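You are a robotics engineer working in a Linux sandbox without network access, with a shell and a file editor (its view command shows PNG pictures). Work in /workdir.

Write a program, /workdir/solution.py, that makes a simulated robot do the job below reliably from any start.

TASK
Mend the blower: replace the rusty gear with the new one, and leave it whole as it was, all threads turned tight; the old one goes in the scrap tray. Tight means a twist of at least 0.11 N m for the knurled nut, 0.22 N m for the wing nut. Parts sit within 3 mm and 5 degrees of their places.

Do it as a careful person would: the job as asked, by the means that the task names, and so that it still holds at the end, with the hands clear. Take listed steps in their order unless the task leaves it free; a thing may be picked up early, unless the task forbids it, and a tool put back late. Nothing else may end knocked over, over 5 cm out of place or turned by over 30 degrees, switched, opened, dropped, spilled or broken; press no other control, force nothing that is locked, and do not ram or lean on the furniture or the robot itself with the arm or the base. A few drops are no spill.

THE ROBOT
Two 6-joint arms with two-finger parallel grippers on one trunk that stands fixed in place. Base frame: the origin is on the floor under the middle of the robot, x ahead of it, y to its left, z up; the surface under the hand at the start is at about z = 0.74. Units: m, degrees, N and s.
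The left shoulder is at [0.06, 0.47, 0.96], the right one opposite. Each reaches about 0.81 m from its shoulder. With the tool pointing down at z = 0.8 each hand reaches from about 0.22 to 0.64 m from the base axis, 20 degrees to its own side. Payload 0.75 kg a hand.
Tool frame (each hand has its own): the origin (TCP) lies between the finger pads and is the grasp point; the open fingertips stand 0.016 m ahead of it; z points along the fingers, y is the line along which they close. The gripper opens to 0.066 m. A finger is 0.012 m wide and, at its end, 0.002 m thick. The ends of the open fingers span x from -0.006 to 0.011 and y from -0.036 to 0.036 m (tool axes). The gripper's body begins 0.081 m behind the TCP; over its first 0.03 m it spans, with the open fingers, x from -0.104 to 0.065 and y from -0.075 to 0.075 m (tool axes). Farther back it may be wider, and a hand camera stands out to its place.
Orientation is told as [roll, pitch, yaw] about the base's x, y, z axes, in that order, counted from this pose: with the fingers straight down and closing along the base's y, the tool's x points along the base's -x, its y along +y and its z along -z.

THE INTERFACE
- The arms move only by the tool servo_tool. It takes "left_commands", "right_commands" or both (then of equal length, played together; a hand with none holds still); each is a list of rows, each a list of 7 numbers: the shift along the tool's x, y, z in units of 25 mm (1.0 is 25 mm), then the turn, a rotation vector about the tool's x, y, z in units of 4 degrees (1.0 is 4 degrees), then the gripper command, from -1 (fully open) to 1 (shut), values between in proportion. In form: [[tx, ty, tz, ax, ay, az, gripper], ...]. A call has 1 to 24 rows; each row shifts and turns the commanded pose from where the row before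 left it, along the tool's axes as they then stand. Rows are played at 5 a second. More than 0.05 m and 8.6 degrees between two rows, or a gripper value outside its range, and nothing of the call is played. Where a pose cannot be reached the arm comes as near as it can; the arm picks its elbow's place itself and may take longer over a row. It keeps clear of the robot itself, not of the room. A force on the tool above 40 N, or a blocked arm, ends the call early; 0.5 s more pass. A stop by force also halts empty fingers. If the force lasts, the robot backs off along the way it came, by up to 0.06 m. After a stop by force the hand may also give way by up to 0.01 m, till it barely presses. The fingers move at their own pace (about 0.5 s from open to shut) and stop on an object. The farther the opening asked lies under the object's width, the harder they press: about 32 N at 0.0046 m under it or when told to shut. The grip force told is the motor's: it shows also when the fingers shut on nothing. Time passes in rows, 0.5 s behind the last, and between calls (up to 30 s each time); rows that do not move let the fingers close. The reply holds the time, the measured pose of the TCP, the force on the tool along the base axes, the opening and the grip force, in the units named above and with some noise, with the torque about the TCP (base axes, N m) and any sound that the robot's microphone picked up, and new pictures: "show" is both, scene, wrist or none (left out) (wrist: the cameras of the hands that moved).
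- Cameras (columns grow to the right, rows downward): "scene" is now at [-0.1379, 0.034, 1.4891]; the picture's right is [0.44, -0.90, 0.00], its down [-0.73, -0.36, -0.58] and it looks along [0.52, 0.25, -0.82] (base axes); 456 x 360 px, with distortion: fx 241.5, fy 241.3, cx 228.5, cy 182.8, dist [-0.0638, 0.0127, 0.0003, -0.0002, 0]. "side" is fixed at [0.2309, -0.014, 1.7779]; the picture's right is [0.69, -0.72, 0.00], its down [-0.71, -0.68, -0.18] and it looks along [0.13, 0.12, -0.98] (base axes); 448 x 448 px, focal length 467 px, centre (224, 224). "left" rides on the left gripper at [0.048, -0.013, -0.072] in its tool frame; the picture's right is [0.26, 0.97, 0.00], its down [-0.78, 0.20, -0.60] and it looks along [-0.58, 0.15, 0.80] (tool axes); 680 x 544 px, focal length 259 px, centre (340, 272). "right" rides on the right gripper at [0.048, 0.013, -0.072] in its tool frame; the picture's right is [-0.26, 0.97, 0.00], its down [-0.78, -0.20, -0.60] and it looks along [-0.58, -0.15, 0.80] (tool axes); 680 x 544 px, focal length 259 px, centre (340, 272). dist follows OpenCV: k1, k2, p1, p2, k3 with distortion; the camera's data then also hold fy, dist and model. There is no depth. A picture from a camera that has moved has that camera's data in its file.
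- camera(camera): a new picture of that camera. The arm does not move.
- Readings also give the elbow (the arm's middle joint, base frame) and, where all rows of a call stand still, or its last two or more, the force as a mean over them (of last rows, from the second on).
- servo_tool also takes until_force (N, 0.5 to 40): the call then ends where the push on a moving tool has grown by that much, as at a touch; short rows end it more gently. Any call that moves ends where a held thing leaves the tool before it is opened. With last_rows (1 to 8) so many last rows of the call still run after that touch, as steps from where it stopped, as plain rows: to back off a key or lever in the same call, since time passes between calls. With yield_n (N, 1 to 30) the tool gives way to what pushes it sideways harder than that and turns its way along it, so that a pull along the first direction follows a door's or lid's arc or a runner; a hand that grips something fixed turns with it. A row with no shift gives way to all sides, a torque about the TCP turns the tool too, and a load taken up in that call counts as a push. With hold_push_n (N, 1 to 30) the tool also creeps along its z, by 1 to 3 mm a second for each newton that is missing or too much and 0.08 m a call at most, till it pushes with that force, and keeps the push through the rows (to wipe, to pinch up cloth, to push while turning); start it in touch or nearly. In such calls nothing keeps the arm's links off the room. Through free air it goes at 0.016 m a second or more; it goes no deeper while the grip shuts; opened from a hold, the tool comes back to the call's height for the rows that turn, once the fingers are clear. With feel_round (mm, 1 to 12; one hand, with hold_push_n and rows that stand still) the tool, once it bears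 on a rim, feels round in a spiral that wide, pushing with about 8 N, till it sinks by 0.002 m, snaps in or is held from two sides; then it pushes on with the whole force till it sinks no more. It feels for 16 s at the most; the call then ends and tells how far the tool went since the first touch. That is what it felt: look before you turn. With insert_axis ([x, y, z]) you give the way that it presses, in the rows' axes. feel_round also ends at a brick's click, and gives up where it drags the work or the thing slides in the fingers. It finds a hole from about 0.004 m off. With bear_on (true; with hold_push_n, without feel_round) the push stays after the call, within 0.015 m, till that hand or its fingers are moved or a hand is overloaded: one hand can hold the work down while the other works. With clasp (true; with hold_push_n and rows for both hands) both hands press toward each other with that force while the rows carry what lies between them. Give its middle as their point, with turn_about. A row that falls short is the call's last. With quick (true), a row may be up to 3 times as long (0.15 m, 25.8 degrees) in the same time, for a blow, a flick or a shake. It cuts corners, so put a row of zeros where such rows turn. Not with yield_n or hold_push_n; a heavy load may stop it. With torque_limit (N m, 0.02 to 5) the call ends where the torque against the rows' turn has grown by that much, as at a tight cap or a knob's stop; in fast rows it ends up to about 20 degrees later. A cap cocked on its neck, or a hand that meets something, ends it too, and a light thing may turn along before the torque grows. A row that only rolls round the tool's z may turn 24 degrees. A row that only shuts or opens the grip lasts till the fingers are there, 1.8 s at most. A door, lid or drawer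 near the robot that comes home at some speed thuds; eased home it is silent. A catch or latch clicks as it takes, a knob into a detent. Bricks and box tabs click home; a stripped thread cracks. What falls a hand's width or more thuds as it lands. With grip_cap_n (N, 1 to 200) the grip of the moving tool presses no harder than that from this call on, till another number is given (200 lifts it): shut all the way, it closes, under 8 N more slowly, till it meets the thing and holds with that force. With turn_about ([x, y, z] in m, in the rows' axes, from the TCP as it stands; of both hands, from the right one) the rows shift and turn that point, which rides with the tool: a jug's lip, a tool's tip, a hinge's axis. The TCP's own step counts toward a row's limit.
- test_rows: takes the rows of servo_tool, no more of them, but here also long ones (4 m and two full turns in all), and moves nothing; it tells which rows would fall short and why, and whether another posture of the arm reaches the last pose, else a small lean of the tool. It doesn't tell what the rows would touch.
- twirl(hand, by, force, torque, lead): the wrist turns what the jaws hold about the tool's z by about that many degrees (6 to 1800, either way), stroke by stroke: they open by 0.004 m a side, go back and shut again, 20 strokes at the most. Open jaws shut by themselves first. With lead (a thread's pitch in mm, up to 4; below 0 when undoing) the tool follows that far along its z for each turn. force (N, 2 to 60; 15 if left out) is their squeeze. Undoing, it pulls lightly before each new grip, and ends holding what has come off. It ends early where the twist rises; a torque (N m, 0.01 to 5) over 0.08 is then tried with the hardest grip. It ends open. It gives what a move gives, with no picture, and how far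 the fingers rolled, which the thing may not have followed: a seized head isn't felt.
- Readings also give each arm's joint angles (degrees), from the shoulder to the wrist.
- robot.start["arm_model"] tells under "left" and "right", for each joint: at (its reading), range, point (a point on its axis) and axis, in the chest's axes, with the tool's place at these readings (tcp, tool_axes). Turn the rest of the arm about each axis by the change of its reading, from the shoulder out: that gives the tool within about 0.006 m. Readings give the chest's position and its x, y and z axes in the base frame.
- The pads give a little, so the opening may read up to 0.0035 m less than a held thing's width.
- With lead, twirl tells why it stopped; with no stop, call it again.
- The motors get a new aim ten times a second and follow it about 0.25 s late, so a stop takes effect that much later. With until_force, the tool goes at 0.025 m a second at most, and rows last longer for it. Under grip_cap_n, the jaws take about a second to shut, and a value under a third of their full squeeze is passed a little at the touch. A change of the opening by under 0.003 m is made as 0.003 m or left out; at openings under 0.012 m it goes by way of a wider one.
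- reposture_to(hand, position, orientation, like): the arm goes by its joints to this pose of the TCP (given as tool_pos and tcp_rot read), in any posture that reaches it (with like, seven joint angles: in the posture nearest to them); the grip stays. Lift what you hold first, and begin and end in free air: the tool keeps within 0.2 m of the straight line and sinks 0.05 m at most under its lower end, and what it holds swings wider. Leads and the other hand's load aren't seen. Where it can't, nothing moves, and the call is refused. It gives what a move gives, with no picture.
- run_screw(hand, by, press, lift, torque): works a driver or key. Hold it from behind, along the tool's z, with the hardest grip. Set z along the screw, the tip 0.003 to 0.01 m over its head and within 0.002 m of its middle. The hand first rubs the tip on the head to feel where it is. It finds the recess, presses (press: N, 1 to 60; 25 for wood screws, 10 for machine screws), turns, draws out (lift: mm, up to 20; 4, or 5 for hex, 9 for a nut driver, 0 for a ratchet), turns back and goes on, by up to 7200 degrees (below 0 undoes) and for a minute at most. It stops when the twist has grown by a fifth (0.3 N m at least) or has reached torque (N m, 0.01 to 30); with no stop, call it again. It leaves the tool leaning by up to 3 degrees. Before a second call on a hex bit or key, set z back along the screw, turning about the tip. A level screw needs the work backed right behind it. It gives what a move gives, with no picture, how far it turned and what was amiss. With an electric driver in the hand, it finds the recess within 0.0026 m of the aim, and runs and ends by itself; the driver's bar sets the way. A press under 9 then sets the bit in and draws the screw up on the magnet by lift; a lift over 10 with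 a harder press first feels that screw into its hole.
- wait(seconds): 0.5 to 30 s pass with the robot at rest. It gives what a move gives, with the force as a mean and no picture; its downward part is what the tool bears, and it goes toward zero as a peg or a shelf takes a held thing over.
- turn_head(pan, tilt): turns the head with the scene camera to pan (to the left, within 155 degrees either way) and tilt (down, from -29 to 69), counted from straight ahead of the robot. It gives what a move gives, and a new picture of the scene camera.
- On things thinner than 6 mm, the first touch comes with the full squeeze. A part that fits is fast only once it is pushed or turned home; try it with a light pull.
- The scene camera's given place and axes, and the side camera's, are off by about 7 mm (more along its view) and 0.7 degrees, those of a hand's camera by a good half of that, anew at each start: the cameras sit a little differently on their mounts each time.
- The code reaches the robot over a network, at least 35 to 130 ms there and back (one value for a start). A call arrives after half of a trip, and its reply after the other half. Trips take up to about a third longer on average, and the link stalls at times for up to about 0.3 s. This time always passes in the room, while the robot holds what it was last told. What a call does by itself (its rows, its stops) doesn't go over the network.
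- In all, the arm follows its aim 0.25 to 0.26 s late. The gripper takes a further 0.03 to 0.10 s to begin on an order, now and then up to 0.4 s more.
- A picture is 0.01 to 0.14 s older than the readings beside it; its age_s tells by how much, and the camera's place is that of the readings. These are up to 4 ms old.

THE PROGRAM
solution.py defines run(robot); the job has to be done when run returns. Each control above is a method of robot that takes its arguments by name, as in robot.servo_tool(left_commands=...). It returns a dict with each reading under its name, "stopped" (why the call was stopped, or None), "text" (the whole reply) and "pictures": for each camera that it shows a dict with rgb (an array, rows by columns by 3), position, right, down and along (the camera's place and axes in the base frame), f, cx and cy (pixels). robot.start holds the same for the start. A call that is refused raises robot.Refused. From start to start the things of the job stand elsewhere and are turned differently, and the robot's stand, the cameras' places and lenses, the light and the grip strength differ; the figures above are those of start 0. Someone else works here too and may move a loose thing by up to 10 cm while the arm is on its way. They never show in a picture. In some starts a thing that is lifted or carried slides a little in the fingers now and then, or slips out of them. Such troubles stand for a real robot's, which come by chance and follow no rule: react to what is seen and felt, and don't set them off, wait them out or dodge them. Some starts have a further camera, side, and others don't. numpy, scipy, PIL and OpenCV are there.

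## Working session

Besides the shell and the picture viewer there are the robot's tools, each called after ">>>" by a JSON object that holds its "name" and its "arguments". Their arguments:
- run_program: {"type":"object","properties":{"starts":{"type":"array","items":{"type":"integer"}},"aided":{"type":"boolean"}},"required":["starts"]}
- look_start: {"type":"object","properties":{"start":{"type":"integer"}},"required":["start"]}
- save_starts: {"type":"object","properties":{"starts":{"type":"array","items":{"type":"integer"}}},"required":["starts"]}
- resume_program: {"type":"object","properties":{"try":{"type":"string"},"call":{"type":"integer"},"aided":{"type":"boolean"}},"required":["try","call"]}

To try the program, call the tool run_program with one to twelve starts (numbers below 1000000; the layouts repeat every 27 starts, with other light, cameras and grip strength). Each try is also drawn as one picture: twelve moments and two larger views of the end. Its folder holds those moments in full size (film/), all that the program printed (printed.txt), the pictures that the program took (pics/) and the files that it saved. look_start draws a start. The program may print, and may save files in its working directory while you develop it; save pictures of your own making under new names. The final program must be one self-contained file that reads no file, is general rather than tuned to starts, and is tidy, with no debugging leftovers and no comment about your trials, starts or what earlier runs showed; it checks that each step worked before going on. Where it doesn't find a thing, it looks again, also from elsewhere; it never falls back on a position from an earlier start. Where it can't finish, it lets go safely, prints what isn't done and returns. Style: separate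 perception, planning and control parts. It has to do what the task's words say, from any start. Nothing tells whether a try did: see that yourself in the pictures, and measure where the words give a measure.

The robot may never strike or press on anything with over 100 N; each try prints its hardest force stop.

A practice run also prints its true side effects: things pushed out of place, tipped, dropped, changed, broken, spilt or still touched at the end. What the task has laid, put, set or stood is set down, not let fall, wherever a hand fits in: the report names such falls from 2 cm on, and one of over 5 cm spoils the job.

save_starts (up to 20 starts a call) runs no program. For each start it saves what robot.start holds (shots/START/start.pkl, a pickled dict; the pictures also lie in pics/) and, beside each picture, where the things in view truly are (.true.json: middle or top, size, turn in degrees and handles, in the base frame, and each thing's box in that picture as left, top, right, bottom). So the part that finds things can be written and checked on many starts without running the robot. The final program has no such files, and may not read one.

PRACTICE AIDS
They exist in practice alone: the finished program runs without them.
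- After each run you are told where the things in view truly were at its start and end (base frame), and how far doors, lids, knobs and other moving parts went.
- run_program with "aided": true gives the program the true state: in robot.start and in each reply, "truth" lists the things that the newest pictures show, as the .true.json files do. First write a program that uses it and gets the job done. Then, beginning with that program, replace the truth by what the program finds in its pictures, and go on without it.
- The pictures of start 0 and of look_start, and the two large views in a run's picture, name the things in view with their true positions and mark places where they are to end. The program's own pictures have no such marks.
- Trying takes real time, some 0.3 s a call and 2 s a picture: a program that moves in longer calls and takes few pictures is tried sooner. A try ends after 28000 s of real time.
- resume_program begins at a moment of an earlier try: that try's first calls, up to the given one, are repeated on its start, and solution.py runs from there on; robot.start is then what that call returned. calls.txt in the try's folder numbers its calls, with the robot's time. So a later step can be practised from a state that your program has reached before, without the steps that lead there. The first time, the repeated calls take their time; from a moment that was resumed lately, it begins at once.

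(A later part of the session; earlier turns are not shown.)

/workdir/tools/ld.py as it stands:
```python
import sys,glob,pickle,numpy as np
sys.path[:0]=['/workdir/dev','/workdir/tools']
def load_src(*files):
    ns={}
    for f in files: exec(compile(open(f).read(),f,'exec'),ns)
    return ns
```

```bash
cd /workdir; sed -n '/SAVED s13/,/SAVED s15/p' runs/065_start32/trace.txt | cut -c1-190 | head -170
```

```text
SAVED s13 call 1297 t 1530.3
   #191 housing doubt 0.1 sup 0.89 len 1120 [-0.   0.1  0.3] [0. 0. 0.] cpu 0.1
   #191 crank wheel sup 0.71 len 284 col 0.61 d [0.1 0.  0.1] [-0.2 -0.   0.4] at [-40.2  -0.1  61.7] yaw 0.6 tilt 0.1
 find crank [call 1303 t 1536]
   #192 crank sup 0.76 len 365 col 0.68 d [-0.7 -0.5 -2.5] [ 0.1 -0.  -0.4] at [-251.6    9.9   -0.4] yaw -54.7 tilt 0.1
 grasp crank [call 1308 t 1542]
   #193 crank sup 0.72 len 656 col 0.62 d [-0.4 -1.1  1.1] [-0.3  0.2 -0.2] at [-252.7    9.6    0.7] yaw -55.0 tilt 0.4
    lower True n=5 miss [0.4 0.3 0.3 0.3] tool [-252.4    9.2   22.5] sw -126 lean 0.3 op 41.7 push 1.3 Tz 0.00
   #194 crank sup 0.58 len 628 col 0.57 d [-0.3  0.3  0.5] [-0.3  0.1  0.1] at [-252.5   10.     1.2] yaw -54.9 tilt 0.3
    lower True n=1 miss [ 1.  -0.6 -0.3  0.2] tool [-253.2    9.    19.5] sw -125 lean 0.4 op 41.7 push 0.9 Tz 0.03
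    settle True n=2 miss [-0.7  0.   0.5  0.1] tool [-252.5   10.6   18.7] sw -125 lean 0.2 op 41.7 push -1.1 Tz -0.04
    grip 31.6 sq 32.9
   #195 crank (held) sup 0.65 len 639 col 0.56 d [ 0.4 -0.1  0.1] [-0.1  0.7 -0.2] at [-254.     7.5   12.7] yaw -55.2 tilt 0.8
   #195 crank (held) sup 0.65 len 639 col 0.56 d [ 0.4 -0.1  0.1] [-0.1  0.7 -0.2] at [-254.     7.5   12.7] yaw -55.2 tilt 0.8
 put_on crank 0.6323283338808778 [call 1325 t 1562]
   #196 housing doubt 0.1 sup 0.89 len 525 [-0.3 -0.1 -0. ] [ 0.   0.1 -0.1] cpu 0.0
   #196 crank (held) sup 0.85 len 758 col 0.53 d [ 0.3  0.3 -2.2] [-0.3  6.  -0.1] at [-40.3   0.  158.5] yaw -89.2 tilt 5.9
   #197 housing doubt 0.1 sup 0.89 len 452 [0.2 0.2 0.2] [ 0.1  0.  -0.1] cpu 0.0
   #197 crank (held) sup 0.77 len 671 col 0.47 d [ 0.2  0.1 -0.1] [-0.1 -0.  -0.1] at [-41.9  -1.2 148.9] yaw -89.7 tilt 0.5
 pass_gate 129.6 [call 1330 t 1572]
    lower True n=4 miss [ 0.2 -0.8  0.6  0.1] tool [-41.1   2.7 151.5] sw -139 lean 7.1 op 31.6 push -1.1 Tz 0.00
   #198 housing doubt 0.1 sup 0.86 len 406 [ 0.4 -0.2  0.2] [-0. -0.  0.] cpu 0.0
   #198 crank (held) sup 0.81 len 679 col 0.51 d [-0.4 -0.   0.1] [0.1 0.  0.1] at [-41.1   0.4 132.5] yaw -89.4 tilt 0.4
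    settle True n=5 miss [ 0.3 -0.1  0.3  0.2] tool [-40.3   2.1 151.8] sw -139 lean 6.9 op 31.6 push -9.0 Tz -0.03
   #199 housing doubt 0.1 sup 0.87 len 427 [ 0.1 -0.  -0.5] [0. 0. 0.] cpu 0.0
   #199 crank (held) sup 0.79 len 667 col 0.53 d [-0.3 -0.1  0.2] [0.  0.2 0.1] at [-40.2   0.  133.4] yaw -89.6 tilt 0.4
    lower False n=3 miss [-0.3  0.8 -5.   0.1] tool [-39.4   2.3 148.3] sw -139 lean 6.5 op 31.6 push 8.6 Tz 0.03
   [1346] stopped in row 2 (left hand): it sank and bears again, or is held from two sides; the commanded pose is now th ['the left tool went since the first touch: [0.0008, 0.0, -0.0067]']
   #200 housing doubt 0.1 sup 0.83 len 441 [-0.2  0.3  0.2] [ 0.1 -0.   0. ] cpu 0.0
   #200 crank (held) sup 0.76 len 640 col 0.53 d [-0.1 -0.   0.3] [0.  0.1 0. ] at [-39.4   0.8 125.6] yaw -89.7 tilt 0.9
    lower False n=8 miss [-0.8  0.5 -0.4  0.1] tool [-39.5   2.9 136.9] sw -139 lean 7.2 op 31.6 push 5.5 Tz 0.00
   #201 housing doubt 0.1 sup 0.87 len 506 [ 0.2  0.2 -0. ] [ 0. -0.  0.] cpu 0.0
   #201 crank (held) sup 0.72 len 597 col 0.51 d [-0.4 -0.2  0.3] [0.1 0.2 0.2] at [-39.7   1.1 118.7] yaw -89.4 tilt 0.4
   #202 housing doubt 0.1 sup 0.91 len 653 [ 0.3 -0.5 -0.2] [-0. -0.  0.] cpu 0.1
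   #202 crank sup 0.54 len 415 col 0.61 d [-0.3  0.1  1.1] [-0.3  6.3 -0.2] at [-39.9   0.1 119.9] yaw -89.6 tilt 6.3
Done: put on the crank.
SAVED s14 call 1361 t 1601.9
 find knurled nut [call 1361 t 1602]
   #203 knurled nut sup 0.63 len 128 col 0.74 d [-0.8  0.7  0.4] [-0. -0.  0.] at [-145.3  -98.    -2. ] yaw 164.5 tilt 0.0
 grasp knurled nut [call 1367 t 1610]
   #204 knurled nut sup 0.78 len 219 col 0.74 d [ 2.  -0.7 -0. ] [0. 0. 0.] at [-147.   -96.8   -2. ] yaw 164.5 tilt 0.0
    lower True n=5 miss [ 0.2 -0.7 -0.1 -0.2] tool [-147.7  -96.9   21. ] sw 116 lean 0.1 op 51.6 push 1.3 Tz 0.01
   #205 knurled nut sup 0.80 len 275 col 0.72 d [0.3 0.  0.2] [ 0.  0. -0.] at [-147.2  -96.7   -1.9] yaw 164.5 tilt 0.0
    lower True n=2 miss [-0.4  0.6  0.1  0.2] tool [-146.6  -96.3   17. ] sw 116 lean 0.4 op 51.6 push 1.5 Tz 0.06
    settle True n=0 miss [-0.4  0.6  0.1  0.2] tool [-146.6  -96.3   17. ] sw 116 lean 0.4 op 51.6 push 1.5 Tz 0.06
    grip 28.9 sq 33.1
   #206 knurled nut (held) sup 0.89 len 209 col 0.69 d [-0.   0.4 -0.1] [0.  0.4 0. ] at [-147.5  -97.4    9.4] yaw 164.5 tilt 0.4
 start_nut knurled nut [call 1384 t 1633]
   #207 housing doubt 0.1 sup 0.91 len 730 [ 0.2 -0.   0.3] [ 0.  -0.  -0.1] cpu 0.0
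   #207 knurled nut (held) sup 0.82 len 190 col 0.82 d [0.1 0.1 0.1] [ 0.2 -0.5 -0. ] at [-40.1  -1.4 160.8] yaw -145.2 tilt 0.4
   #208 housing doubt 0.1 sup 0.94 len 734 [-0.  -0.3 -0.4] [-0.1  0.   0. ] cpu 0.0
   #208 knurled nut (held) sup 0.84 len 185 col 0.82 d [ 0.  -0.2  0.2] [-0.1 -0.2 -0. ] at [-39.7  -0.7 149.4] yaw -145.5 tilt 0.2
    lower True n=2 miss [ 1.2 -0.9  0.5  0.1] tool [-40.6  -0.6 160.5] sw 168 lean 0.3 op 28.9 push -0.2 Tz 0.00
   #209 housing doubt 0.1 sup 0.88 len 727 [-0.   0.4  0.1] [ 0.  -0.   0.1] cpu 0.0
   #209 knurled nut (held) sup 0.77 len 172 col 0.82 d [-0.1  0.1  0. ] [0.  0.1 0. ] at [-40.7  -1.5 142.6] yaw -145.5 tilt 0.3
    settle False n=8 miss [0.1 0.4 0.9 0.2] tool [-39.5   0.2 160.1] sw 168 lean 0.8 op 28.9 push -7.6 Tz -0.02
   #210 housing doubt 0.1 sup 0.89 len 711 [-0.1 -0.3 -0.3] [-0.1  0.  -0. ] cpu 0.0
   #210 knurled nut (held) sup 0.68 len 159 col 0.82 d [-0.1 -0.2  0.1] [-0.1  0.2  0. ] at [-39.6   0.2 142.7] yaw -145.5 tilt 0.5
   #210 knurled nut (held) sup 0.68 len 177 col 0.82 d [ 1.1 -0.3  1.2] [  0.3 -12.    0.1] at [-40.4  -0.2 144. ] yaw -145.4 tilt 11.7
    lower False n=5 miss [ 0.5  1.1 -2.1  0.8] tool [-38.    0.1 156.5] sw 167 lean 1.1 op 28.9 push 5.5 Tz 0.01
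   #211 housing doubt 0.1 sup 0.86 len 606 [ 0.4  0.  -0.1] [ 0. -0. -0.] cpu 0.0
   #211 knurled nut (held) sup 0.60 len 151 col 0.76 d [0.2 0.1 0.8] [ 0.2  0.3 -0. ] at [-35.2  -4.3 140. ] yaw -123.5 tilt 11.1
   #211 knurled nut (held) sup 0.60 len 161 col 0.77 d [0.7 0.  1.2] [-0.  -3.4  0. ] at [-35.5  -4.5 140.5] yaw -123.5 tilt 14.7
   #212 housing doubt 0.1 sup 0.93 len 828 [-0.2 -0.1 -0.5] [-0.1  0.   0.1] cpu 0.1
   #212 knurled nut (held) sup 0.76 len 193 col 0.85 d [-0.   0.  -0.3] [ 0.1 -0.1 -0. ] at [-40.1  -0.3 157.1] yaw -145.7 tilt 0.7
   #213 housing doubt 0.1 sup 0.93 len 849 [0.  0.3 0.3] [ 0. -0.  0.] cpu 0.0
   #213 knurled nut (held) sup 0.71 len 173 col 0.86 d [-0.1  0.1 -0.2] [-0.  0.  0.] at [-40.4  -0.3 150.6] yaw -145.5 tilt 0.4
Trouble: the knurled nut has swung round in the fingers.
SAVED t04 call 1416 t 1672.9
 recover [call 1416 t 1673]
 park [call 1416 t 1673]
   #214 knurled nut (held) sup 0.77 len 204 col 0.85 d [ 0.1 -0.   0. ] [ 0.3 -0.  -0. ] at [-40.2  -2.3 200.8] yaw -145.7 tilt 0.3
 set_down [call 1420 t 1677]
   #216 knurled nut (held) sup 0.75 len 213 col 0.82 d [0.1 0.  0.2] [ 0.1 -0.3 -0. ] at [-145.8  -96.6   18.1] yaw 169.2 tilt 0.4
    lower False n=5 miss [-0.2  0.1 -1.5 -0.1] tool [-147.7  -96.2   16.7] sw 87 lean 14.8 op 28.8 push 14.5 Tz -0.13
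   #217 knurled nut sup 0.78 len 225 col 0.83 d [-0.7  0.1 -3.7] [-0. -0. -0.] at [-144.6  -96.7   -2. ] yaw 169.5 tilt 0.0
 find knurled nut [call 1433 t 1692]
   #218 knurled nut sup 0.86 len 169 col 0.81 d [-0.3  0.5 -2.7] [-0. -0.  0.] at [-144.5  -97.2   -4.6] yaw 169.5 tilt 0.0
 grasp knurled nut [call 1436 t 1695]
   #219 knurled nut sup 0.83 len 238 col 0.72 d [ 1.  -0.   2.7] [-0.  0. -0.] at [-145.4  -97.    -2. ] yaw 169.5 tilt 0.0
    lower True n=5 miss [ 1.1 -1.1  0.2 -0.2] tool [-146.5  -98.1   20.8] sw 122 lean 1.1 op 51.8 push 0.4 Tz 0.03
   #220 knurled nut sup 0.80 len 278 col 0.69 d [-0.2 -0.3  0.7] [0.  0.1 0. ] at [-145.2  -96.7   -1.3] yaw 169.5 tilt 0.1
    lower True n=3 miss [ 0.1  0.2  1.3 -0.2] tool [-145.   -96.9   16.4] sw 122 lean 0.5 op 51.9 push 1.2 Tz 0.11
    settle True n=0 miss [ 0.1  0.2  1.3 -0.2] tool [-145.   -96.9   16.4] sw 122 lean 0.5 op 51.9 push 1.2 Tz 0.11
    grip 28.8 sq 33.2
   #221 knurled nut (held) sup 0.95 len 230 col 0.67 d [ 0.2  0.3 -0.6] [-0.1  0.5  0. ] at [-145.3  -97.1   10. ] yaw 169.5 tilt 0.5
 start_nut knurled nut [call 1451 t 1708]
   #222 housing doubt 0.1 sup 0.90 len 725 [-0.1 -0.2  0.6] [-0. -0. -0.] cpu 0.0
   #222 knurled nut (held) sup 0.87 len 201 col 0.82 d [0.2 0.1 0. ] [ 0.2 -0.7 -0. ] at [-40.9  -1.2 161.4] yaw -145.8 tilt 0.9
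   #223 housing doubt 0.1 sup 0.91 len 732 [ 0.2 -0.1  0.2] [-0.  -0.  -0.1] cpu 0.0
   #223 knurled nut (held) sup 0.85 len 202 col 0.83 d [-0.2  0.1  0.1] [0.2 0.1 0. ] at [-40.5  -0.9 149.7] yaw -145.8 tilt 0.1
    lower True n=2 miss [ 0.4 -0.  -0.1  0. ] tool [-40.1   0.2 161.6] sw 168 lean 0.4 op 28.8 push -1.0 Tz 0.01
   #224 housing doubt 0.1 sup 0.90 len 727 [-0.2  0.1 -0.5] [0. 0. 0.] cpu 0.0
   #224 knurled nut (held) sup 0.75 len 179 col 0.83 d [ 0.1 -0.  -0.1] [0. 0. 0.] at [-40.1  -0.6 143.7] yaw -145.7 tilt 0.6
    settle True n=5 miss [0.1 0.1 1.5 0. ] tool [-39.9   0.6 160.1] sw 168 lean 0.4 op 28.8 push -0.2 Tz 0.02
   #225 housing doubt 0.1 sup 0.87 len 695 [ 0.3 -0.1 -0. ] [-0. -0.  0.] cpu 0.0
   #225 knurled nut (held) sup 0.64 len 152 col 0.81 d [-0.1  0.1  0. ] [0.2 0.2 0. ] at [-40.    0.  141.8] yaw -145.7 tilt 0.7
   #225 knurled nut (held) sup 0.66 len 167 col 0.82 d [ 1.1 -0.2  1. ] [  0.2 -11.9   0. ] at [-41.   -0.3 143. ] yaw -145.7 tilt 11.3
    settle False n=8 miss [1.1 0.6 2.1 0.7] tool [-38.5  -0.2 158.2] sw 167 lean 0.4 op 28.8 push -1.8 Tz 0.00
   #226 housing doubt 0.1 sup 0.85 len 686 [-0.2  0.2 -0. ] [-0.  0.  0.] cpu 0.0
   #226 knurled nut (held) sup 0.62 len 158 col 0.83 d [-0.1 -0.   0.4] [ 0.3 -0.3  0. ] at [-39.2  -1.2 141.5] yaw -146.4 tilt 11.6
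   #226 knurled nut (held) sup 0.63 len 183 col 0.81 d [ 4.6 -0.5  0.6] [  0.5 -27.1   0.2] at [-42.3  -2.6 144.4] yaw -146.2 tilt 38.4
    settle False n=8 miss [3.5 5.  0.6 1.9] tool [-31.5  -1.7 156.4] sw 166 lean 1.7 op 28.8 push 4.5 Tz -0.02
    lower False n=1 miss [ 3.   5.4 -4.2  1.9] tool [-31.1  -1.4 156. ] sw 166 lean 1.8 op 28.8 push 7.7 Tz 0.01
   [1486] stopped in row 8 (left hand): the torque grew by the amount asked; the commanded pose is now the measured one []
   #227 housing doubt 0.1 sup 0.92 len 941 [ 0.2  0.6 -0.4] [ 0.  -0.   0.1] cpu 0.1
   #227 knurled nut (held) sup 0.65 len 195 col 0.86 d [-0.1  0.3 -0.1] [ 0.1  0.3 -0. ] at [-26.   -7.9 138.3] yaw 69.7 tilt 38.5
   #227 knurled nut (held) sup 0.77 len 186 col 0.86 d [-4.1  0.7 -2.4] [-0.1 28.6 -0.3] at [-27.6 -11.1 135.3] yaw 69.2 tilt 10.2
   #228 housing doubt 0.1 sup 0.91 len 835 [-0.  -0.5 -0.3] [-0.1  0.   0. ] cpu 0.1
   #228 knurled nut (held) sup 0.73 len 164 col 0.78 d [ 0.4 -0.3  0.1] [0.2 0.3 0. ] at [-38.8   3.7 171. ] yaw -145.3 tilt 1.4
   #229 housing doubt 0.1 sup 0.92 len 810 [-0.1  0.1  0.5] [ 0. -0. -0.] cpu 0.0
   #229 knurled nut (held) sup 0.67 len 161 col 0.79 d [-0.1 -0.   0. ] [ 0.2  0.1 -0. ] at [-39.8   3.7 162.1] yaw -145.2 tilt 1.8
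   #229 knurled nut (held) sup 0.79 len 184 col 0.78 d [-0.3  0.1 -0.6] [-0.4  3.5 -0. ] at [-39.5   3.8 161.5] yaw -145.3 tilt 5.3
    lower True n=5 miss [-0.6 -0.   1.2 -0.1] tool [-40.9  -0.  159.3] sw 167 lean 7.5 op 28.7 push 0.1 Tz 0.01
   #230 housing doubt 0.1 sup 0.94 len 673 [ 0.   0.4 -0.4] [0. 0. 0.] cpu 0.0
   #230 knurled nut (held) sup 0.70 len 167 col 0.80 d [-0.   0.2 -0.2] [-0.3  0.2  0. ] at [-39.9   0.2 142.1] yaw -145.6 tilt 1.4
    lower False n=4 miss [ 0.6 -0.2  0.9 -0.1] tool [-41.2  -0.5 154.7] sw 167 lean 7.3 op 28.7 push 13.0 Tz 0.03
   #231 housing doubt 0.1 sup 0.85 len 680 [ 0.2 -0.3 -0.1] [-0. -0.  0.] cpu 0.0
   #231 knurled nut (held) sup 0.69 len 160 col 0.79 d [ 0.6 -0.   0. ] [-0.6  0.4  0. ] at [-39.6  -0.8 136.6] yaw -121.9 tilt 1.9
   #231 knurled nut (held) sup 0.69 len 160 col 0.79 d [ 0.6 -0.   0. ] [-0.6  0.4  0. ] at [-39.6  -0.8 136.6] yaw -121.9 tilt 1.9
 screw_down knurled nut [call 1508 t 1778]
   #232 housing doubt 0.1 sup 0.92 len 615 [-0.2  0.2 -0.2] [ 0.1  0.  -0.2] cpu 0.1
   #232 knurled nut sup 0.65 len 216 col 0.84 d [ 0.4 -0.1  0.3] [ 0.   0.1 -0. ] at [-40.3  -0.2 136.9] yaw -121.9 tilt 0.1
    lower True n=6 miss [-0.4 -0.3 -0.2 -0.6] tool [-40.3   0.5 155.9] sw 170 lean 8.1 op 51.7 push -5.3 Tz 0.01
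    settle True n=0 miss [-0.4 -0.3 -0.2  0. ] tool [-40.3   0.5 155.9] sw 170 lean 8.1 op 51.7 push -5.3 Tz 0.01
    grip 28.7 sq 33.0
  unwound 2031 tool [-40.2   0.2 155.7] sw -169 lean 8.3 op 28.9 push -7.7 Tz 0.03 z 135.5
   #233 housing doubt 0.1 sup 0.91 len 652 [ 0.  -0.3  0.1] [-0.   0.  -0.1] cpu 0.0
   #233 knurled nut sup 0.69 len 214 col 0.85 d [ 0.3 -0.2  0.2] [0.  0.1 0. ] at [-40.3  -0.2 135.7] yaw -101.5 tilt 0.1
    lower True n=8 miss [-0.8 -0.7 -0.1 -0.1] tool [-40.7   0.8 154.8] sw 170 lean 8.8 op 51.8 push 0.0 Tz 0.04
    settle True n=1 miss [-0.4 -0.5  0.2 -0.7] tool [-40.5   0.4 154.5] sw 171 lean 8.7 op 51.8 push -0.2 Tz -0.04
    grip 28.6 sq 33.0
  unwound 1691 tool [-40.9  -0.3 155.6] sw -169 lean 8.6 op 28.9 push -5.6 Tz 0.01 z 134.4
   #234 housing doubt 0.1 sup 0.92 len 672 [-0.1  0.  -0.1] [ 0.  0. -0.] cpu 0.0
   #234 knurled nut sup 0.61 len 197 col 0.85 d [ 0.1 -0.3  0.2] [0.1 0.  0. ] at [-40.3  -0.1 134.7] yaw -81.6 tilt 0.1
    lower True n=8 miss [-0.3 -0.2  0.2 -0.5] tool [-40.1   0.3 153.4] sw 170 lean 9.3 op 51.8 push 0.0 Tz -0.02
    settle True n=0 miss [-0.3 -0.2  0.2 -0. ] tool [-40.1   0.3 153.4] sw 170 lean 9.3 op 51.8 push 0.0 Tz -0.02
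    grip 28.7 sq 33.3
  unwound 1351 tool [-40.6  -0.1 153.2] sw -169 lean 9.4 op 28.8 push -9.5 Tz 0.03 z 133.4
   #235 housing doubt 0.1 sup 0.92 len 662 [-0.1  0.1 -0.1] [ 0.   0.  -0.1] cpu 0.0
   #235 knurled nut sup 0.62 len 200 col 0.85 d [ 0.  -0.2  0.1] [0. 0. 0.] at [-40.1  -0.1 133.4] yaw -61.4 tilt 0.0
    lower True n=6 miss [ 0.1 -1.2 -0.1 -0.6] tool [-41.2  -0.1 152.4] sw 170 lean 9.7 op 51.8 push -2.1 Tz 0.01
    settle False n=8 miss [-0.8 -0.6  0.1 -0.5] tool [-40.5   0.8 152.2] sw 171 lean 10.0 op 51.8 push -2.3 Tz 0.02
    grip 28.6 sq 32.8
  unwound 1011 tool [-40.9  -0.2 152.5] sw -169 lean 9.9 op 28.9 push -8.1 Tz 0.01 z 132.2
   #236 housing doubt 0.1 sup 0.93 len 687 [ 0.1 -0.   0.1] [ 0.  -0.  -0.1] cpu 0.0
   #236 knurled nut sup 0.55 len 169 col 0.86 d [-0.2 -0.3  0.1] [ 0. -0.  0.] at [-40.3  -0.1 132.3] yaw -41.3 tilt 0.1
    lower True n=9 miss [-0.9 -0.3 -0.6 -0.6] tool [-40.2   0.9 151.9] sw 170 lean 10.6 op 51.9 push -1.6 Tz 0.00
    settle True n=3 miss [-0.  -0.8 -0.1 -1. ] tool [-40.8   0.1 151.3] sw 171 lean 10.4 op 51.9 push -0.9 Tz -0.06
    grip 28.9 sq 33.1
   [1588] stopped in row 4 (left hand): the torque grew by the amount asked; the commanded pose is now the measured one []
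  unwound 992 tool [-39.8  -0.7 151.8] sw 153 lean 10.5 op 29.1 push -2.9 Tz -0.04 z 132.2
 tighten knurled nut [call 1588 t 1884]
  unwound 991 tool [-39.8  -0.7 151.9] sw 152 lean 10.5 op 29.0 push -2.6 Tz 0.07 z 132.2
  unwound 990 tool [-39.8  -0.8 151.9] sw 150 lean 10.5 op 29.1 push -2.7 Tz 0.07 z 132.2
  unwound 987 tool [-39.7  -0.8 151.8] sw 148 lean 10.5 op 29.1 push -1.9 Tz 0.04 z 132.2
  unwound 986 tool [-39.7  -0.8 151.8] sw 146 lean 10.5 op 29.1 push -2.0 Tz 0.04 z 132.2
  unwound 984 tool [-39.7  -0.9 151.7] sw 144 lean 10.4 op 29.1 push -1.8 Tz 0.03 z 132.2
  unwound 981 tool [-39.7  -1.  151.7] sw 142 lean 10.5 op 29.1 push -2.5 Tz 0.03 z 132.2
  unwound 979 tool [-39.8  -1.  151.6] sw 140 lean 10.4 op 29.1 push -2.4 Tz 0.09 z 132.2
  unwound 978 tool [-39.8  -1.1 151.5] sw 138 lean 10.4 op 29.3 push -3.4 Tz 0.11 z 132.2
  unwound 976 tool [-39.8  -1.1 151.5] sw 136 lean 10.4 op 29.3 push -4.5 Tz 0.08 z 132.2
  unwound 973 tool [-39.8  -1.2 151.4] sw 134 lean 10.4 op 29.3 push -3.1 Tz 0.06 z 132.2
  unwound 971 tool [-39.7  -1.  151.3] sw 132 lean 10.3 op 29.4 push -3.9 Tz 0.04 z 132.1
  unwound 970 tool [-39.7  -1.1 151.3] sw 130 lean 10.3 op 29.4 push -5.2 Tz 0.09 z 132.1
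  unwound 968 tool [-39.8  -1.1 151.2] sw 128 lean 10.3 op 29.4 push -5.2 Tz 0.09 z 132.1
  unwound 966 tool [-39.8  -1.2 151.2] sw 126 lean 10.2 op 29.4 push -4.3 Tz 0.07 z 132.1
  unwound 964 tool [-39.8  -1.2 151.1] sw 124 lean 10.2 op 29.4 push -5.1 Tz 0.12 z 132.1
  unwound 962 tool [-39.8  -1.2 151. ] sw 122 lean 10.3 op 29.5 push -3.3 Tz 0.07 z 132.1
  unwound 960 tool [-39.9  -1.2 150.9] sw 120 lean 10.2 op 29.5 push -2.6 Tz 0.05 z 132.1
```

```bash
cd /workdir; sed -n '/SAVED s14/,/SAVED s15/p' runs/065_start32/trace.txt | sed -n '/tighten/,$p' | cut -c1-150 | awk 'NR>18' | head -120
```

```text
  unwound 957 tool [-39.9  -1.2 150.9] sw 118 lean 10.1 op 29.5 push -3.8 Tz 0.08 z 132.1
  unwound 955 tool [-39.9  -1.3 150.8] sw 116 lean 10.2 op 29.5 push -3.3 Tz 0.07 z 132.1
  unwound 953 tool [-39.9  -1.3 150.8] sw 114 lean 10.2 op 29.5 push -3.1 Tz 0.08 z 132.1
  unwound 951 tool [-40.3  -1.3 150.8] sw 112 lean 10.2 op 29.6 push -2.7 Tz 0.08 z 132.1
  unwound 949 tool [-40.3  -1.3 150.7] sw 110 lean 10.2 op 29.6 push -3.0 Tz 0.10 z 132.1
  unwound 947 tool [-40.2  -1.3 150.7] sw 108 lean 10.1 op 29.6 push -2.6 Tz 0.05 z 132.1
  unwound 945 tool [-40.3  -1.4 150.6] sw 106 lean 10.2 op 29.6 push -4.1 Tz 0.10 z 132.1
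  unwound 943 tool [-40.3  -1.4 150.6] sw 104 lean 10.1 op 29.6 push -4.3 Tz 0.09 z 132.0
  unwound 941 tool [-40.3  -1.4 150.5] sw 102 lean 10.1 op 29.6 push -3.1 Tz 0.08 z 132.0
  unwound 939 tool [-40.3  -1.4 150.5] sw 100 lean 10.1 op 29.6 push -1.7 Tz 0.02 z 132.0
  unwound 937 tool [-40.3  -1.4 150.4] sw 98 lean 10.2 op 29.6 push -1.5 Tz 0.04 z 132.0
  unwound 935 tool [-40.5  -1.4 150.4] sw 96 lean 10.1 op 29.6 push -2.6 Tz 0.08 z 132.0
  unwound 933 tool [-40.5  -1.5 150.4] sw 94 lean 10.1 op 29.6 push -2.6 Tz 0.03 z 132.0
  unwound 931 tool [-40.6  -1.5 150.3] sw 91 lean 10.1 op 29.5 push -3.9 Tz 0.03 z 132.0
  unwound 929 tool [-40.6  -1.5 150.3] sw 90 lean 10.2 op 29.5 push -0.8 Tz 0.05 z 132.0
  unwound 927 tool [-40.6  -1.5 150.3] sw 88 lean 10.1 op 29.5 push -0.4 Tz 0.06 z 132.0
  unwound 925 tool [-40.4  -1.5 150.2] sw 86 lean 10.1 op 29.5 push -2.7 Tz 0.04 z 132.0
  unwound 923 tool [-40.4  -1.6 150.2] sw 84 lean 10.1 op 29.5 push -1.6 Tz 0.04 z 132.0
  unwound 921 tool [-40.5  -1.6 150.2] sw 82 lean 10.1 op 29.5 push -2.8 Tz 0.06 z 132.0
  unwound 919 tool [-40.5  -1.6 150.2] sw 79 lean 10.0 op 29.5 push -2.8 Tz 0.04 z 132.0
  unwound 917 tool [-40.5  -1.6 150.2] sw 78 lean 10.1 op 29.5 push -2.3 Tz 0.05 z 132.0
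  unwound 915 tool [-40.5  -1.6 150.2] sw 76 lean 10.0 op 29.5 push -2.5 Tz 0.03 z 131.9
  unwound 913 tool [-40.5  -1.7 150.2] sw 74 lean 10.0 op 29.5 push -2.7 Tz 0.03 z 131.9
  unwound 911 tool [-40.5  -1.7 150.2] sw 72 lean 10.1 op 29.5 push -3.2 Tz 0.03 z 131.9
  unwound 909 tool [-40.6  -1.7 150.1] sw 70 lean 10.1 op 29.5 push -3.2 Tz 0.03 z 131.9
  unwound 907 tool [-40.6  -1.7 150.1] sw 68 lean 10.1 op 29.5 push -3.0 Tz 0.04 z 131.9
  unwound 905 tool [-40.6  -1.7 150.1] sw 66 lean 10.0 op 29.5 push -2.9 Tz 0.06 z 131.9
  unwound 903 tool [-40.6  -1.7 150.1] sw 64 lean 10.0 op 29.5 push -4.2 Tz 0.07 z 131.9
  unwound 901 tool [-40.7  -1.7 150.1] sw 62 lean 9.9 op 29.5 push -3.9 Tz 0.03 z 131.9
  unwound 899 tool [-40.7  -1.7 150.1] sw 60 lean 10.0 op 29.5 push -3.7 Tz 0.03 z 131.9
  unwound 897 tool [-40.7  -1.7 150.1] sw 58 lean 10.0 op 29.5 push -3.8 Tz 0.09 z 131.9
  unwound 895 tool [-40.7  -1.8 150. ] sw 56 lean 9.9 op 29.5 push -3.7 Tz 0.10 z 131.9
  unwound 893 tool [-40.8  -1.8 150. ] sw 54 lean 9.9 op 29.4 push -4.6 Tz 0.04 z 131.9
  unwound 891 tool [-40.8  -1.8 150. ] sw 52 lean 9.9 op 29.4 push -5.1 Tz 0.01 z 131.9
  unwound 889 tool [-40.8  -1.9 150. ] sw 50 lean 9.9 op 29.4 push -6.2 Tz -0.02 z 131.9
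  unwound 887 tool [-40.9  -1.8 149.8] sw 48 lean 9.8 op 29.4 push -2.3 Tz 0.09 z 131.9
  unwound 885 tool [-40.9  -1.7 149.7] sw 46 lean 9.9 op 29.3 push -2.0 Tz 0.05 z 131.8
  unwound 883 tool [-40.9  -1.7 149.7] sw 44 lean 9.8 op 29.3 push -2.6 Tz 0.08 z 131.8
  unwound 881 tool [-41.3  -1.7 149.6] sw 42 lean 9.9 op 29.1 push -1.2 Tz 0.05 z 131.8
  unwound 879 tool [-41.3  -1.8 149.6] sw 40 lean 9.9 op 29.1 push -5.0 Tz 0.08 z 131.8
  unwound 877 tool [-41.3  -1.9 149.6] sw 38 lean 9.9 op 29.1 push -4.1 Tz 0.01 z 131.8
  unwound 875 tool [-41.4  -1.9 149.6] sw 36 lean 9.8 op 29.1 push -4.8 Tz 0.02 z 131.8
  unwound 873 tool [-41.4  -1.9 149.6] sw 34 lean 9.8 op 29.1 push -5.4 Tz 0.07 z 131.8
  unwound 871 tool [-41.5  -1.9 149.5] sw 32 lean 9.8 op 29.1 push -4.4 Tz 0.00 z 131.8
  unwound 870 tool [-41.5  -1.8 149.5] sw 30 lean 9.7 op 29.0 push -1.7 Tz 0.09 z 131.8
  unwound 867 tool [-41.6  -1.8 149.6] sw 28 lean 9.7 op 29.0 push -5.3 Tz 0.03 z 131.8
  unwound 865 tool [-41.6  -1.8 149.4] sw 26 lean 9.7 op 29.0 push -2.3 Tz 0.07 z 131.8
  unwound 863 tool [-41.6  -1.8 149.5] sw 24 lean 9.8 op 28.9 push -2.5 Tz 0.04 z 131.8
  unwound 861 tool [-41.6  -1.7 149.4] sw 22 lean 9.8 op 28.9 push -1.4 Tz 0.07 z 131.8
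  unwound 859 tool [-41.7  -1.8 149.4] sw 20 lean 9.7 op 28.9 push -4.7 Tz 0.04 z 131.8
  unwound 857 tool [-41.7  -1.7 149.2] sw 18 lean 9.8 op 28.8 push -2.3 Tz 0.05 z 131.7
  unwound 855 tool [-41.8  -1.8 149.2] sw 16 lean 9.7 op 28.8 push -4.0 Tz 0.01 z 131.7
  unwound 853 tool [-41.8  -1.8 149.3] sw 14 lean 9.8 op 28.8 push -4.8 Tz 0.09 z 131.7
  unwound 852 tool [-41.8  -1.6 149.1] sw 12 lean 9.8 op 28.8 push -0.1 Tz 0.06 z 131.7
  unwound 849 tool [-41.8  -1.7 149.1] sw 10 lean 9.8 op 28.7 push -2.2 Tz 0.06 z 131.7
  unwound 847 tool [-41.7  -1.6 149. ] sw 8 lean 9.8 op 28.7 push -5.1 Tz 0.04 z 131.7
  unwound 845 tool [-41.7  -1.6 149. ] sw 6 lean 9.8 op 28.7 push -4.4 Tz 0.08 z 131.7
  unwound 843 tool [-41.7  -1.6 149. ] sw 4 lean 9.8 op 28.7 push -4.4 Tz 0.09 z 131.7
  unwound 842 tool [-41.7  -1.5 149. ] sw 2 lean 9.8 op 28.7 push -2.7 Tz 0.07 z 131.7
  unwound 840 tool [-41.7  -1.5 148.9] sw 0 lean 9.8 op 28.7 push -3.1 Tz 0.11 z 131.7
  unwound 838 tool [-41.8  -1.5 148.7] sw -2 lean 9.9 op 28.6 push -3.1 Tz 0.09 z 131.7
  unwound 835 tool [-41.9  -1.5 148.7] sw -4 lean 9.8 op 28.6 push -5.1 Tz 0.07 z 131.7
  unwound 833 tool [-41.9  -1.6 148.8] sw -6 lean 9.8 op 28.6 push -7.6 Tz 0.06 z 131.7
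  unwound 832 tool [-41.9  -1.4 148.6] sw -8 lean 9.8 op 28.6 push -4.3 Tz 0.13 z 131.7
  unwound 830 tool [-41.9  -1.3 148.6] sw -9 lean 9.8 op 28.6 push -3.4 Tz 0.12 z 131.7
  unwound 828 tool [-42.   -1.3 148.5] sw -12 lean 9.8 op 28.6 push -4.0 Tz 0.09 z 131.6
  unwound 826 tool [-41.9  -1.3 148.5] sw -14 lean 9.8 op 28.6 push -5.6 Tz 0.06 z 131.6
  unwound 824 tool [-42.   -1.3 148.6] sw -16 lean 9.8 op 28.6 push -4.0 Tz 0.12 z 131.6
  unwound 822 tool [-42.1  -1.3 148.4] sw -18 lean 9.9 op 28.7 push -4.7 Tz 0.11 z 131.6
  unwound 820 tool [-42.1  -1.3 148.5] sw -19 lean 9.8 op 28.7 push -6.9 Tz 0.08 z 131.6
  unwound 818 tool [-42.1  -1.2 148.5] sw -22 lean 9.6 op 28.7 push -5.4 Tz 0.10 z 131.6
  unwound 816 tool [-42.1  -1.1 148.5] sw -24 lean 9.7 op 28.7 push -3.5 Tz 0.11 z 131.6
  unwound 813 tool [-42.1  -1.1 148.4] sw -26 lean 9.7 op 28.7 push -1.8 Tz 0.09 z 131.6
  unwound 812 tool [-42.1  -1.  148.3] sw -27 lean 9.7 op 28.7 push -3.0 Tz 0.12 z 131.6
  unwound 810 tool [-42.1  -0.9 148.2] sw -29 lean 9.7 op 28.7 push -0.7 Tz 0.08 z 131.6
  unwound 808 tool [-42.2  -0.9 148.2] sw -31 lean 9.7 op 28.7 push -2.5 Tz 0.08 z 131.6
  unwound 806 tool [-42.2  -0.9 148.3] sw -34 lean 9.7 op 28.8 push -2.2 Tz 0.06 z 131.6
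  unwound 804 tool [-42.2  -0.8 148.4] sw -36 lean 9.7 op 28.8 push -1.3 Tz 0.09 z 131.6
  unwound 802 tool [-42.2  -0.8 148.4] sw -38 lean 9.7 op 28.8 push -1.5 Tz 0.11 z 131.6
  unwound 800 tool [-42.1  -0.8 148.5] sw -39 lean 9.8 op 28.8 push -3.1 Tz 0.11 z 131.5
  unwound 798 tool [-42.   -0.8 148.5] sw -42 lean 9.8 op 28.9 push -1.8 Tz 0.13 z 131.5
  unwound 796 tool [-42.   -0.8 148.5] sw -44 lean 9.8 op 28.9 push -2.4 Tz 0.10 z 131.5
  unwound 794 tool [-42.   -0.7 148.5] sw -46 lean 9.8 op 29.0 push -1.9 Tz 0.13 z 131.5
  unwound 792 tool [-42.   -0.8 148.6] sw -48 lean 9.8 op 29.0 push -4.2 Tz 0.10 z 131.5
  unwound 789 tool [-42.   -0.7 148.6] sw -50 lean 9.8 op 29.0 push -2.8 Tz 0.15 z 131.5
  unwound 788 tool [-42.   -0.6 148.6] sw -51 lean 9.9 op 29.0 push -2.0 Tz 0.15 z 131.5
  unwound 786 tool [-42.   -0.6 148.6] sw -54 lean 9.9 op 29.1 push -2.1 Tz 0.12 z 131.5
  unwound 784 tool [-42.   -0.6 148.7] sw -56 lean 9.9 op 29.1 push -5.1 Tz 0.09 z 131.5
  unwound 781 tool [-42.   -0.5 148.7] sw -58 lean 9.9 op 29.1 push -1.7 Tz 0.15 z 131.5
  unwound 780 tool [-41.9  -0.5 148.7] sw -60 lean 9.9 op 29.1 push -1.4 Tz 0.18 z 131.5
  unwound 778 tool [-41.9  -0.4 148.7] sw -62 lean 9.9 op 29.1 push -1.4 Tz 0.14 z 131.5
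  unwound 776 tool [-41.9  -0.4 148.8] sw -64 lean 10.0 op 29.1 push -2.6 Tz 0.14 z 131.5
  unwound 773 tool [-41.9  -0.4 148.8] sw -66 lean 10.0 op 29.1 push -3.6 Tz 0.14 z 131.5
  unwound 771 tool [-41.9  -0.4 148.8] sw -68 lean 9.9 op 29.3 push -4.4 Tz 0.15 z 131.4
  unwound 770 tool [-41.9  -0.4 148.9] sw -70 lean 10.0 op 29.3 push -4.2 Tz 0.13 z 131.4
  unwound 767 tool [-41.9  -0.4 148.9] sw -72 lean 10.0 op 29.3 push -4.4 Tz 0.10 z 131.4
  unwound 765 tool [-41.9  -0.4 148.9] sw -74 lean 10.0 op 29.3 push -5.4 Tz 0.11 z 131.4
  unwound 763 tool [-41.8  -0.4 148.9] sw -76 lean 9.9 op 29.4 push -5.8 Tz 0.08 z 131.4
  unwound 761 tool [-41.8  -0.3 148.9] sw -78 lean 10.0 op 29.4 push -5.4 Tz 0.11 z 131.4
  unwound 759 tool [-41.8  -0.3 148.9] sw -80 lean 9.9 op 29.4 push -5.3 Tz 0.15 z 131.4
  unwound 757 tool [-41.8  -0.3 148.9] sw -82 lean 10.0 op 29.4 push -5.6 Tz 0.12 z 131.4
  unwound 755 tool [-41.8  -0.3 148.9] sw -84 lean 10.0 op 29.4 push -6.0 Tz 0.11 z 131.4
  unwound 753 tool [-41.8  -0.  148.7] sw -86 lean 10.0 op 29.4 push -5.6 Tz 0.14 z 131.4
  unwound 751 tool [-41.8  -0.  148.8] sw -88 lean 10.0 op 29.4 push -6.3 Tz 0.10 z 131.4
  unwound 749 tool [-41.7  -0.  148.8] sw -90 lean 10.0 op 29.4 push -6.5 Tz 0.11 z 131.4
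  unwound 747 tool [-41.7  -0.1 148.7] sw -92 lean 10.0 op 29.4 push -6.0 Tz 0.08 z 131.4
  unwound 745 tool [-41.7   0.1 148.8] sw -94 lean 10.0 op 29.5 push -6.0 Tz 0.06 z 131.4
  unwound 743 tool [-41.7   0.  148.7] sw -96 lean 10.0 op 29.5 push -4.8 Tz 0.11 z 131.4
  unwound 741 tool [-41.6   0.1 148.7] sw -98 lean 10.0 op 29.5 push -5.6 Tz 0.08 z 131.3
  unwound 739 tool [-41.6   0.  148.7] sw -100 lean 10.0 op 29.5 push -5.9 Tz 0.06 z 131.3
  unwound 737 tool [-41.6   0.1 148.6] sw -102 lean 10.0 op 29.5 push -5.3 Tz 0.10 z 131.3
  unwound 735 tool [-41.6   0.1 148.7] sw -104 lean 10.0 op 29.5 push -5.0 Tz 0.06 z 131.3
  unwound 733 tool [-41.5   0.1 148.7] sw -106 lean 10.0 op 29.4 push -5.5 Tz 0.08 z 131.3
  unwound 731 tool [-41.4   0.1 148.7] sw -108 lean 10.0 op 29.3 push -5.0 Tz 0.05 z 131.3
  unwound 729 tool [-41.4   0.1 148.7] sw -110 lean 10.0 op 29.3 push -5.6 Tz 0.11 z 131.3
  unwound 727 tool [-41.4   0.2 148.7] sw -112 lean 10.1 op 29.3 push -4.0 Tz 0.07 z 131.3
  unwound 725 tool [-41.3   0.2 148.7] sw -114 lean 10.1 op 29.3 push -5.1 Tz 0.04 z 131.3
  unwound 723 tool [-41.3   0.2 148.7] sw -116 lean 10.1 op 29.3 push -5.5 Tz 0.05 z 131.3
  unwound 721 tool [-41.3   0.2 148.7] sw -118 lean 10.1 op 29.1 push -6.3 Tz 0.08 z 131.3
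  unwound 720 tool [-41.1   0.2 148.7] sw -120 lean 10.1 op 29.1 push -5.9 Tz 0.08 z 131.3
```

```bash
cd /workdir; export PYTHONPATH=tools:$PYTHONPATH; python tools/v.py 065_start30 189 190 191 raw sc=560 cols=3; grep -h "crank sup\|crank REJ" runs/06[45]*/trace.txt | grep "at \[-[34][0-9]\.[0-9] \|at \[-40\. \|at \[-39\. " | awk '{for(i=1;i<=NF;i++){if($i=="sup")s=$(i+1);if($i=="col")c=$(i+1);if($i=="len")l=$(i+1);if($i=="tilt")t=$(i+1)}; printf "%s/%s/%s/%s  ", s,c,l,t; if(NR%6==0)print ""}'
```

```text
0.74/0.88/617/0.8  0.72/0.85/629/2.1  0.48/0.66/432/7.0  0.83/0.79/748/0.6  0.82/0.84/710/2.3  0.83/0.78/693/0.5  
0.74/0.84/506/2.0  0.76/0.86/610/1.4  0.80/0.86/649/1.5  0.76/0.80/665/1.1  0.78/0.81/612/2.3  0.86/0.85/668/0.9  
0.80/0.79/691/1.7  0.81/0.85/709/2.8  0.87/0.85/658/1.7  0.70/0.82/580/2.4  0.61/0.72/500/6.1  0.79/0.84/624/1.0  
0.78/0.81/638/2.4  0.78/0.87/611/1.1  0.74/0.83/591/3.3  0.78/0.82/662/4.9  0.79/0.84/550/6.2  0.79/0.79/690/0.9  
0.77/0.85/644/2.2  0.73/0.68/585/6.3  0.75/0.80/612/0.9  0.81/0.84/668/2.0  0.56/0.71/476/5.9  0.66/0.81/531/3.8  
0.73/0.84/569/1.9  0.56/0.66/438/7.2  0.74/0.80/612/0.6  0.79/0.85/700/1.2  0.74/0.87/562/0.9  0.11/0.18/94/6.4  
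0.10/0.17/87/0.7  0.13/0.18/93/0.2  0.11/0.19/94/3.4  0.12/0.16/94/0.4  0.77/0.86/628/1.3  0.77/0.84/682/0.9  
0.68/0.70/574/5.9  0.75/0.82/585/4.4  0.81/0.83/647/5.2  0.73/0.78/574/2.2  0.72/0.82/563/4.3  0.82/0.85/668/1.9  
0.74/0.80/626/1.8  0.80/0.76/711/1.0  0.79/0.84/642/2.4  0.51/0.59/419/7.3  0.46/0.59/390/7.6  0.33/0.49/323/3.7  
0.33/0.49/323/3.7  0.47/0.56/399/7.9  0.34/0.51/336/7.5  0.33/0.49/337/4.5  0.46/0.59/386/8.2  0.31/0.49/309/7.7  
0.29/0.49/288/5.8  0.45/0.58/383/8.3  0.33/0.52/321/7.8  0.30/0.52/300/6.3  0.45/0.57/378/8.6  0.31/0.50/309/8.0  
0.29/0.51/292/6.3  0.45/0.56/373/8.6  0.33/0.49/321/8.3  0.30/0.50/298/5.8  0.43/0.58/364/8.9  0.28/0.50/273/8.4  
0.27/0.49/270/5.0  0.79/0.77/624/0.4  0.83/0.83/700/2.0  0.54/0.61/415/6.3  0.74/0.86/578/4.5  0.81/0.82/710/5.6  
0.74/0.87/580/2.2  0.76/0.81/627/4.4  0.81/0.84/662/2.1  0.77/0.79/632/1.5  0.73/0.82/586/4.0  0.78/0.83/695/5.0  
0.72/0.70/549/6.2  0.75/0.87/526/3.4  0.81/0.88/654/4.9  0.76/0.89/576/5.4  0.76/0.84/678/1.2  0.80/0.89/585/2.5  
0.86/0.89/643/1.1  0.77/0.83/618/5.4  0.75/0.80/615/2.0  0.71/0.79/593/1.2  0.78/0.81/730/1.7  0.82/0.83/722/2.5  
0.66/0.72/514/6.9  
```

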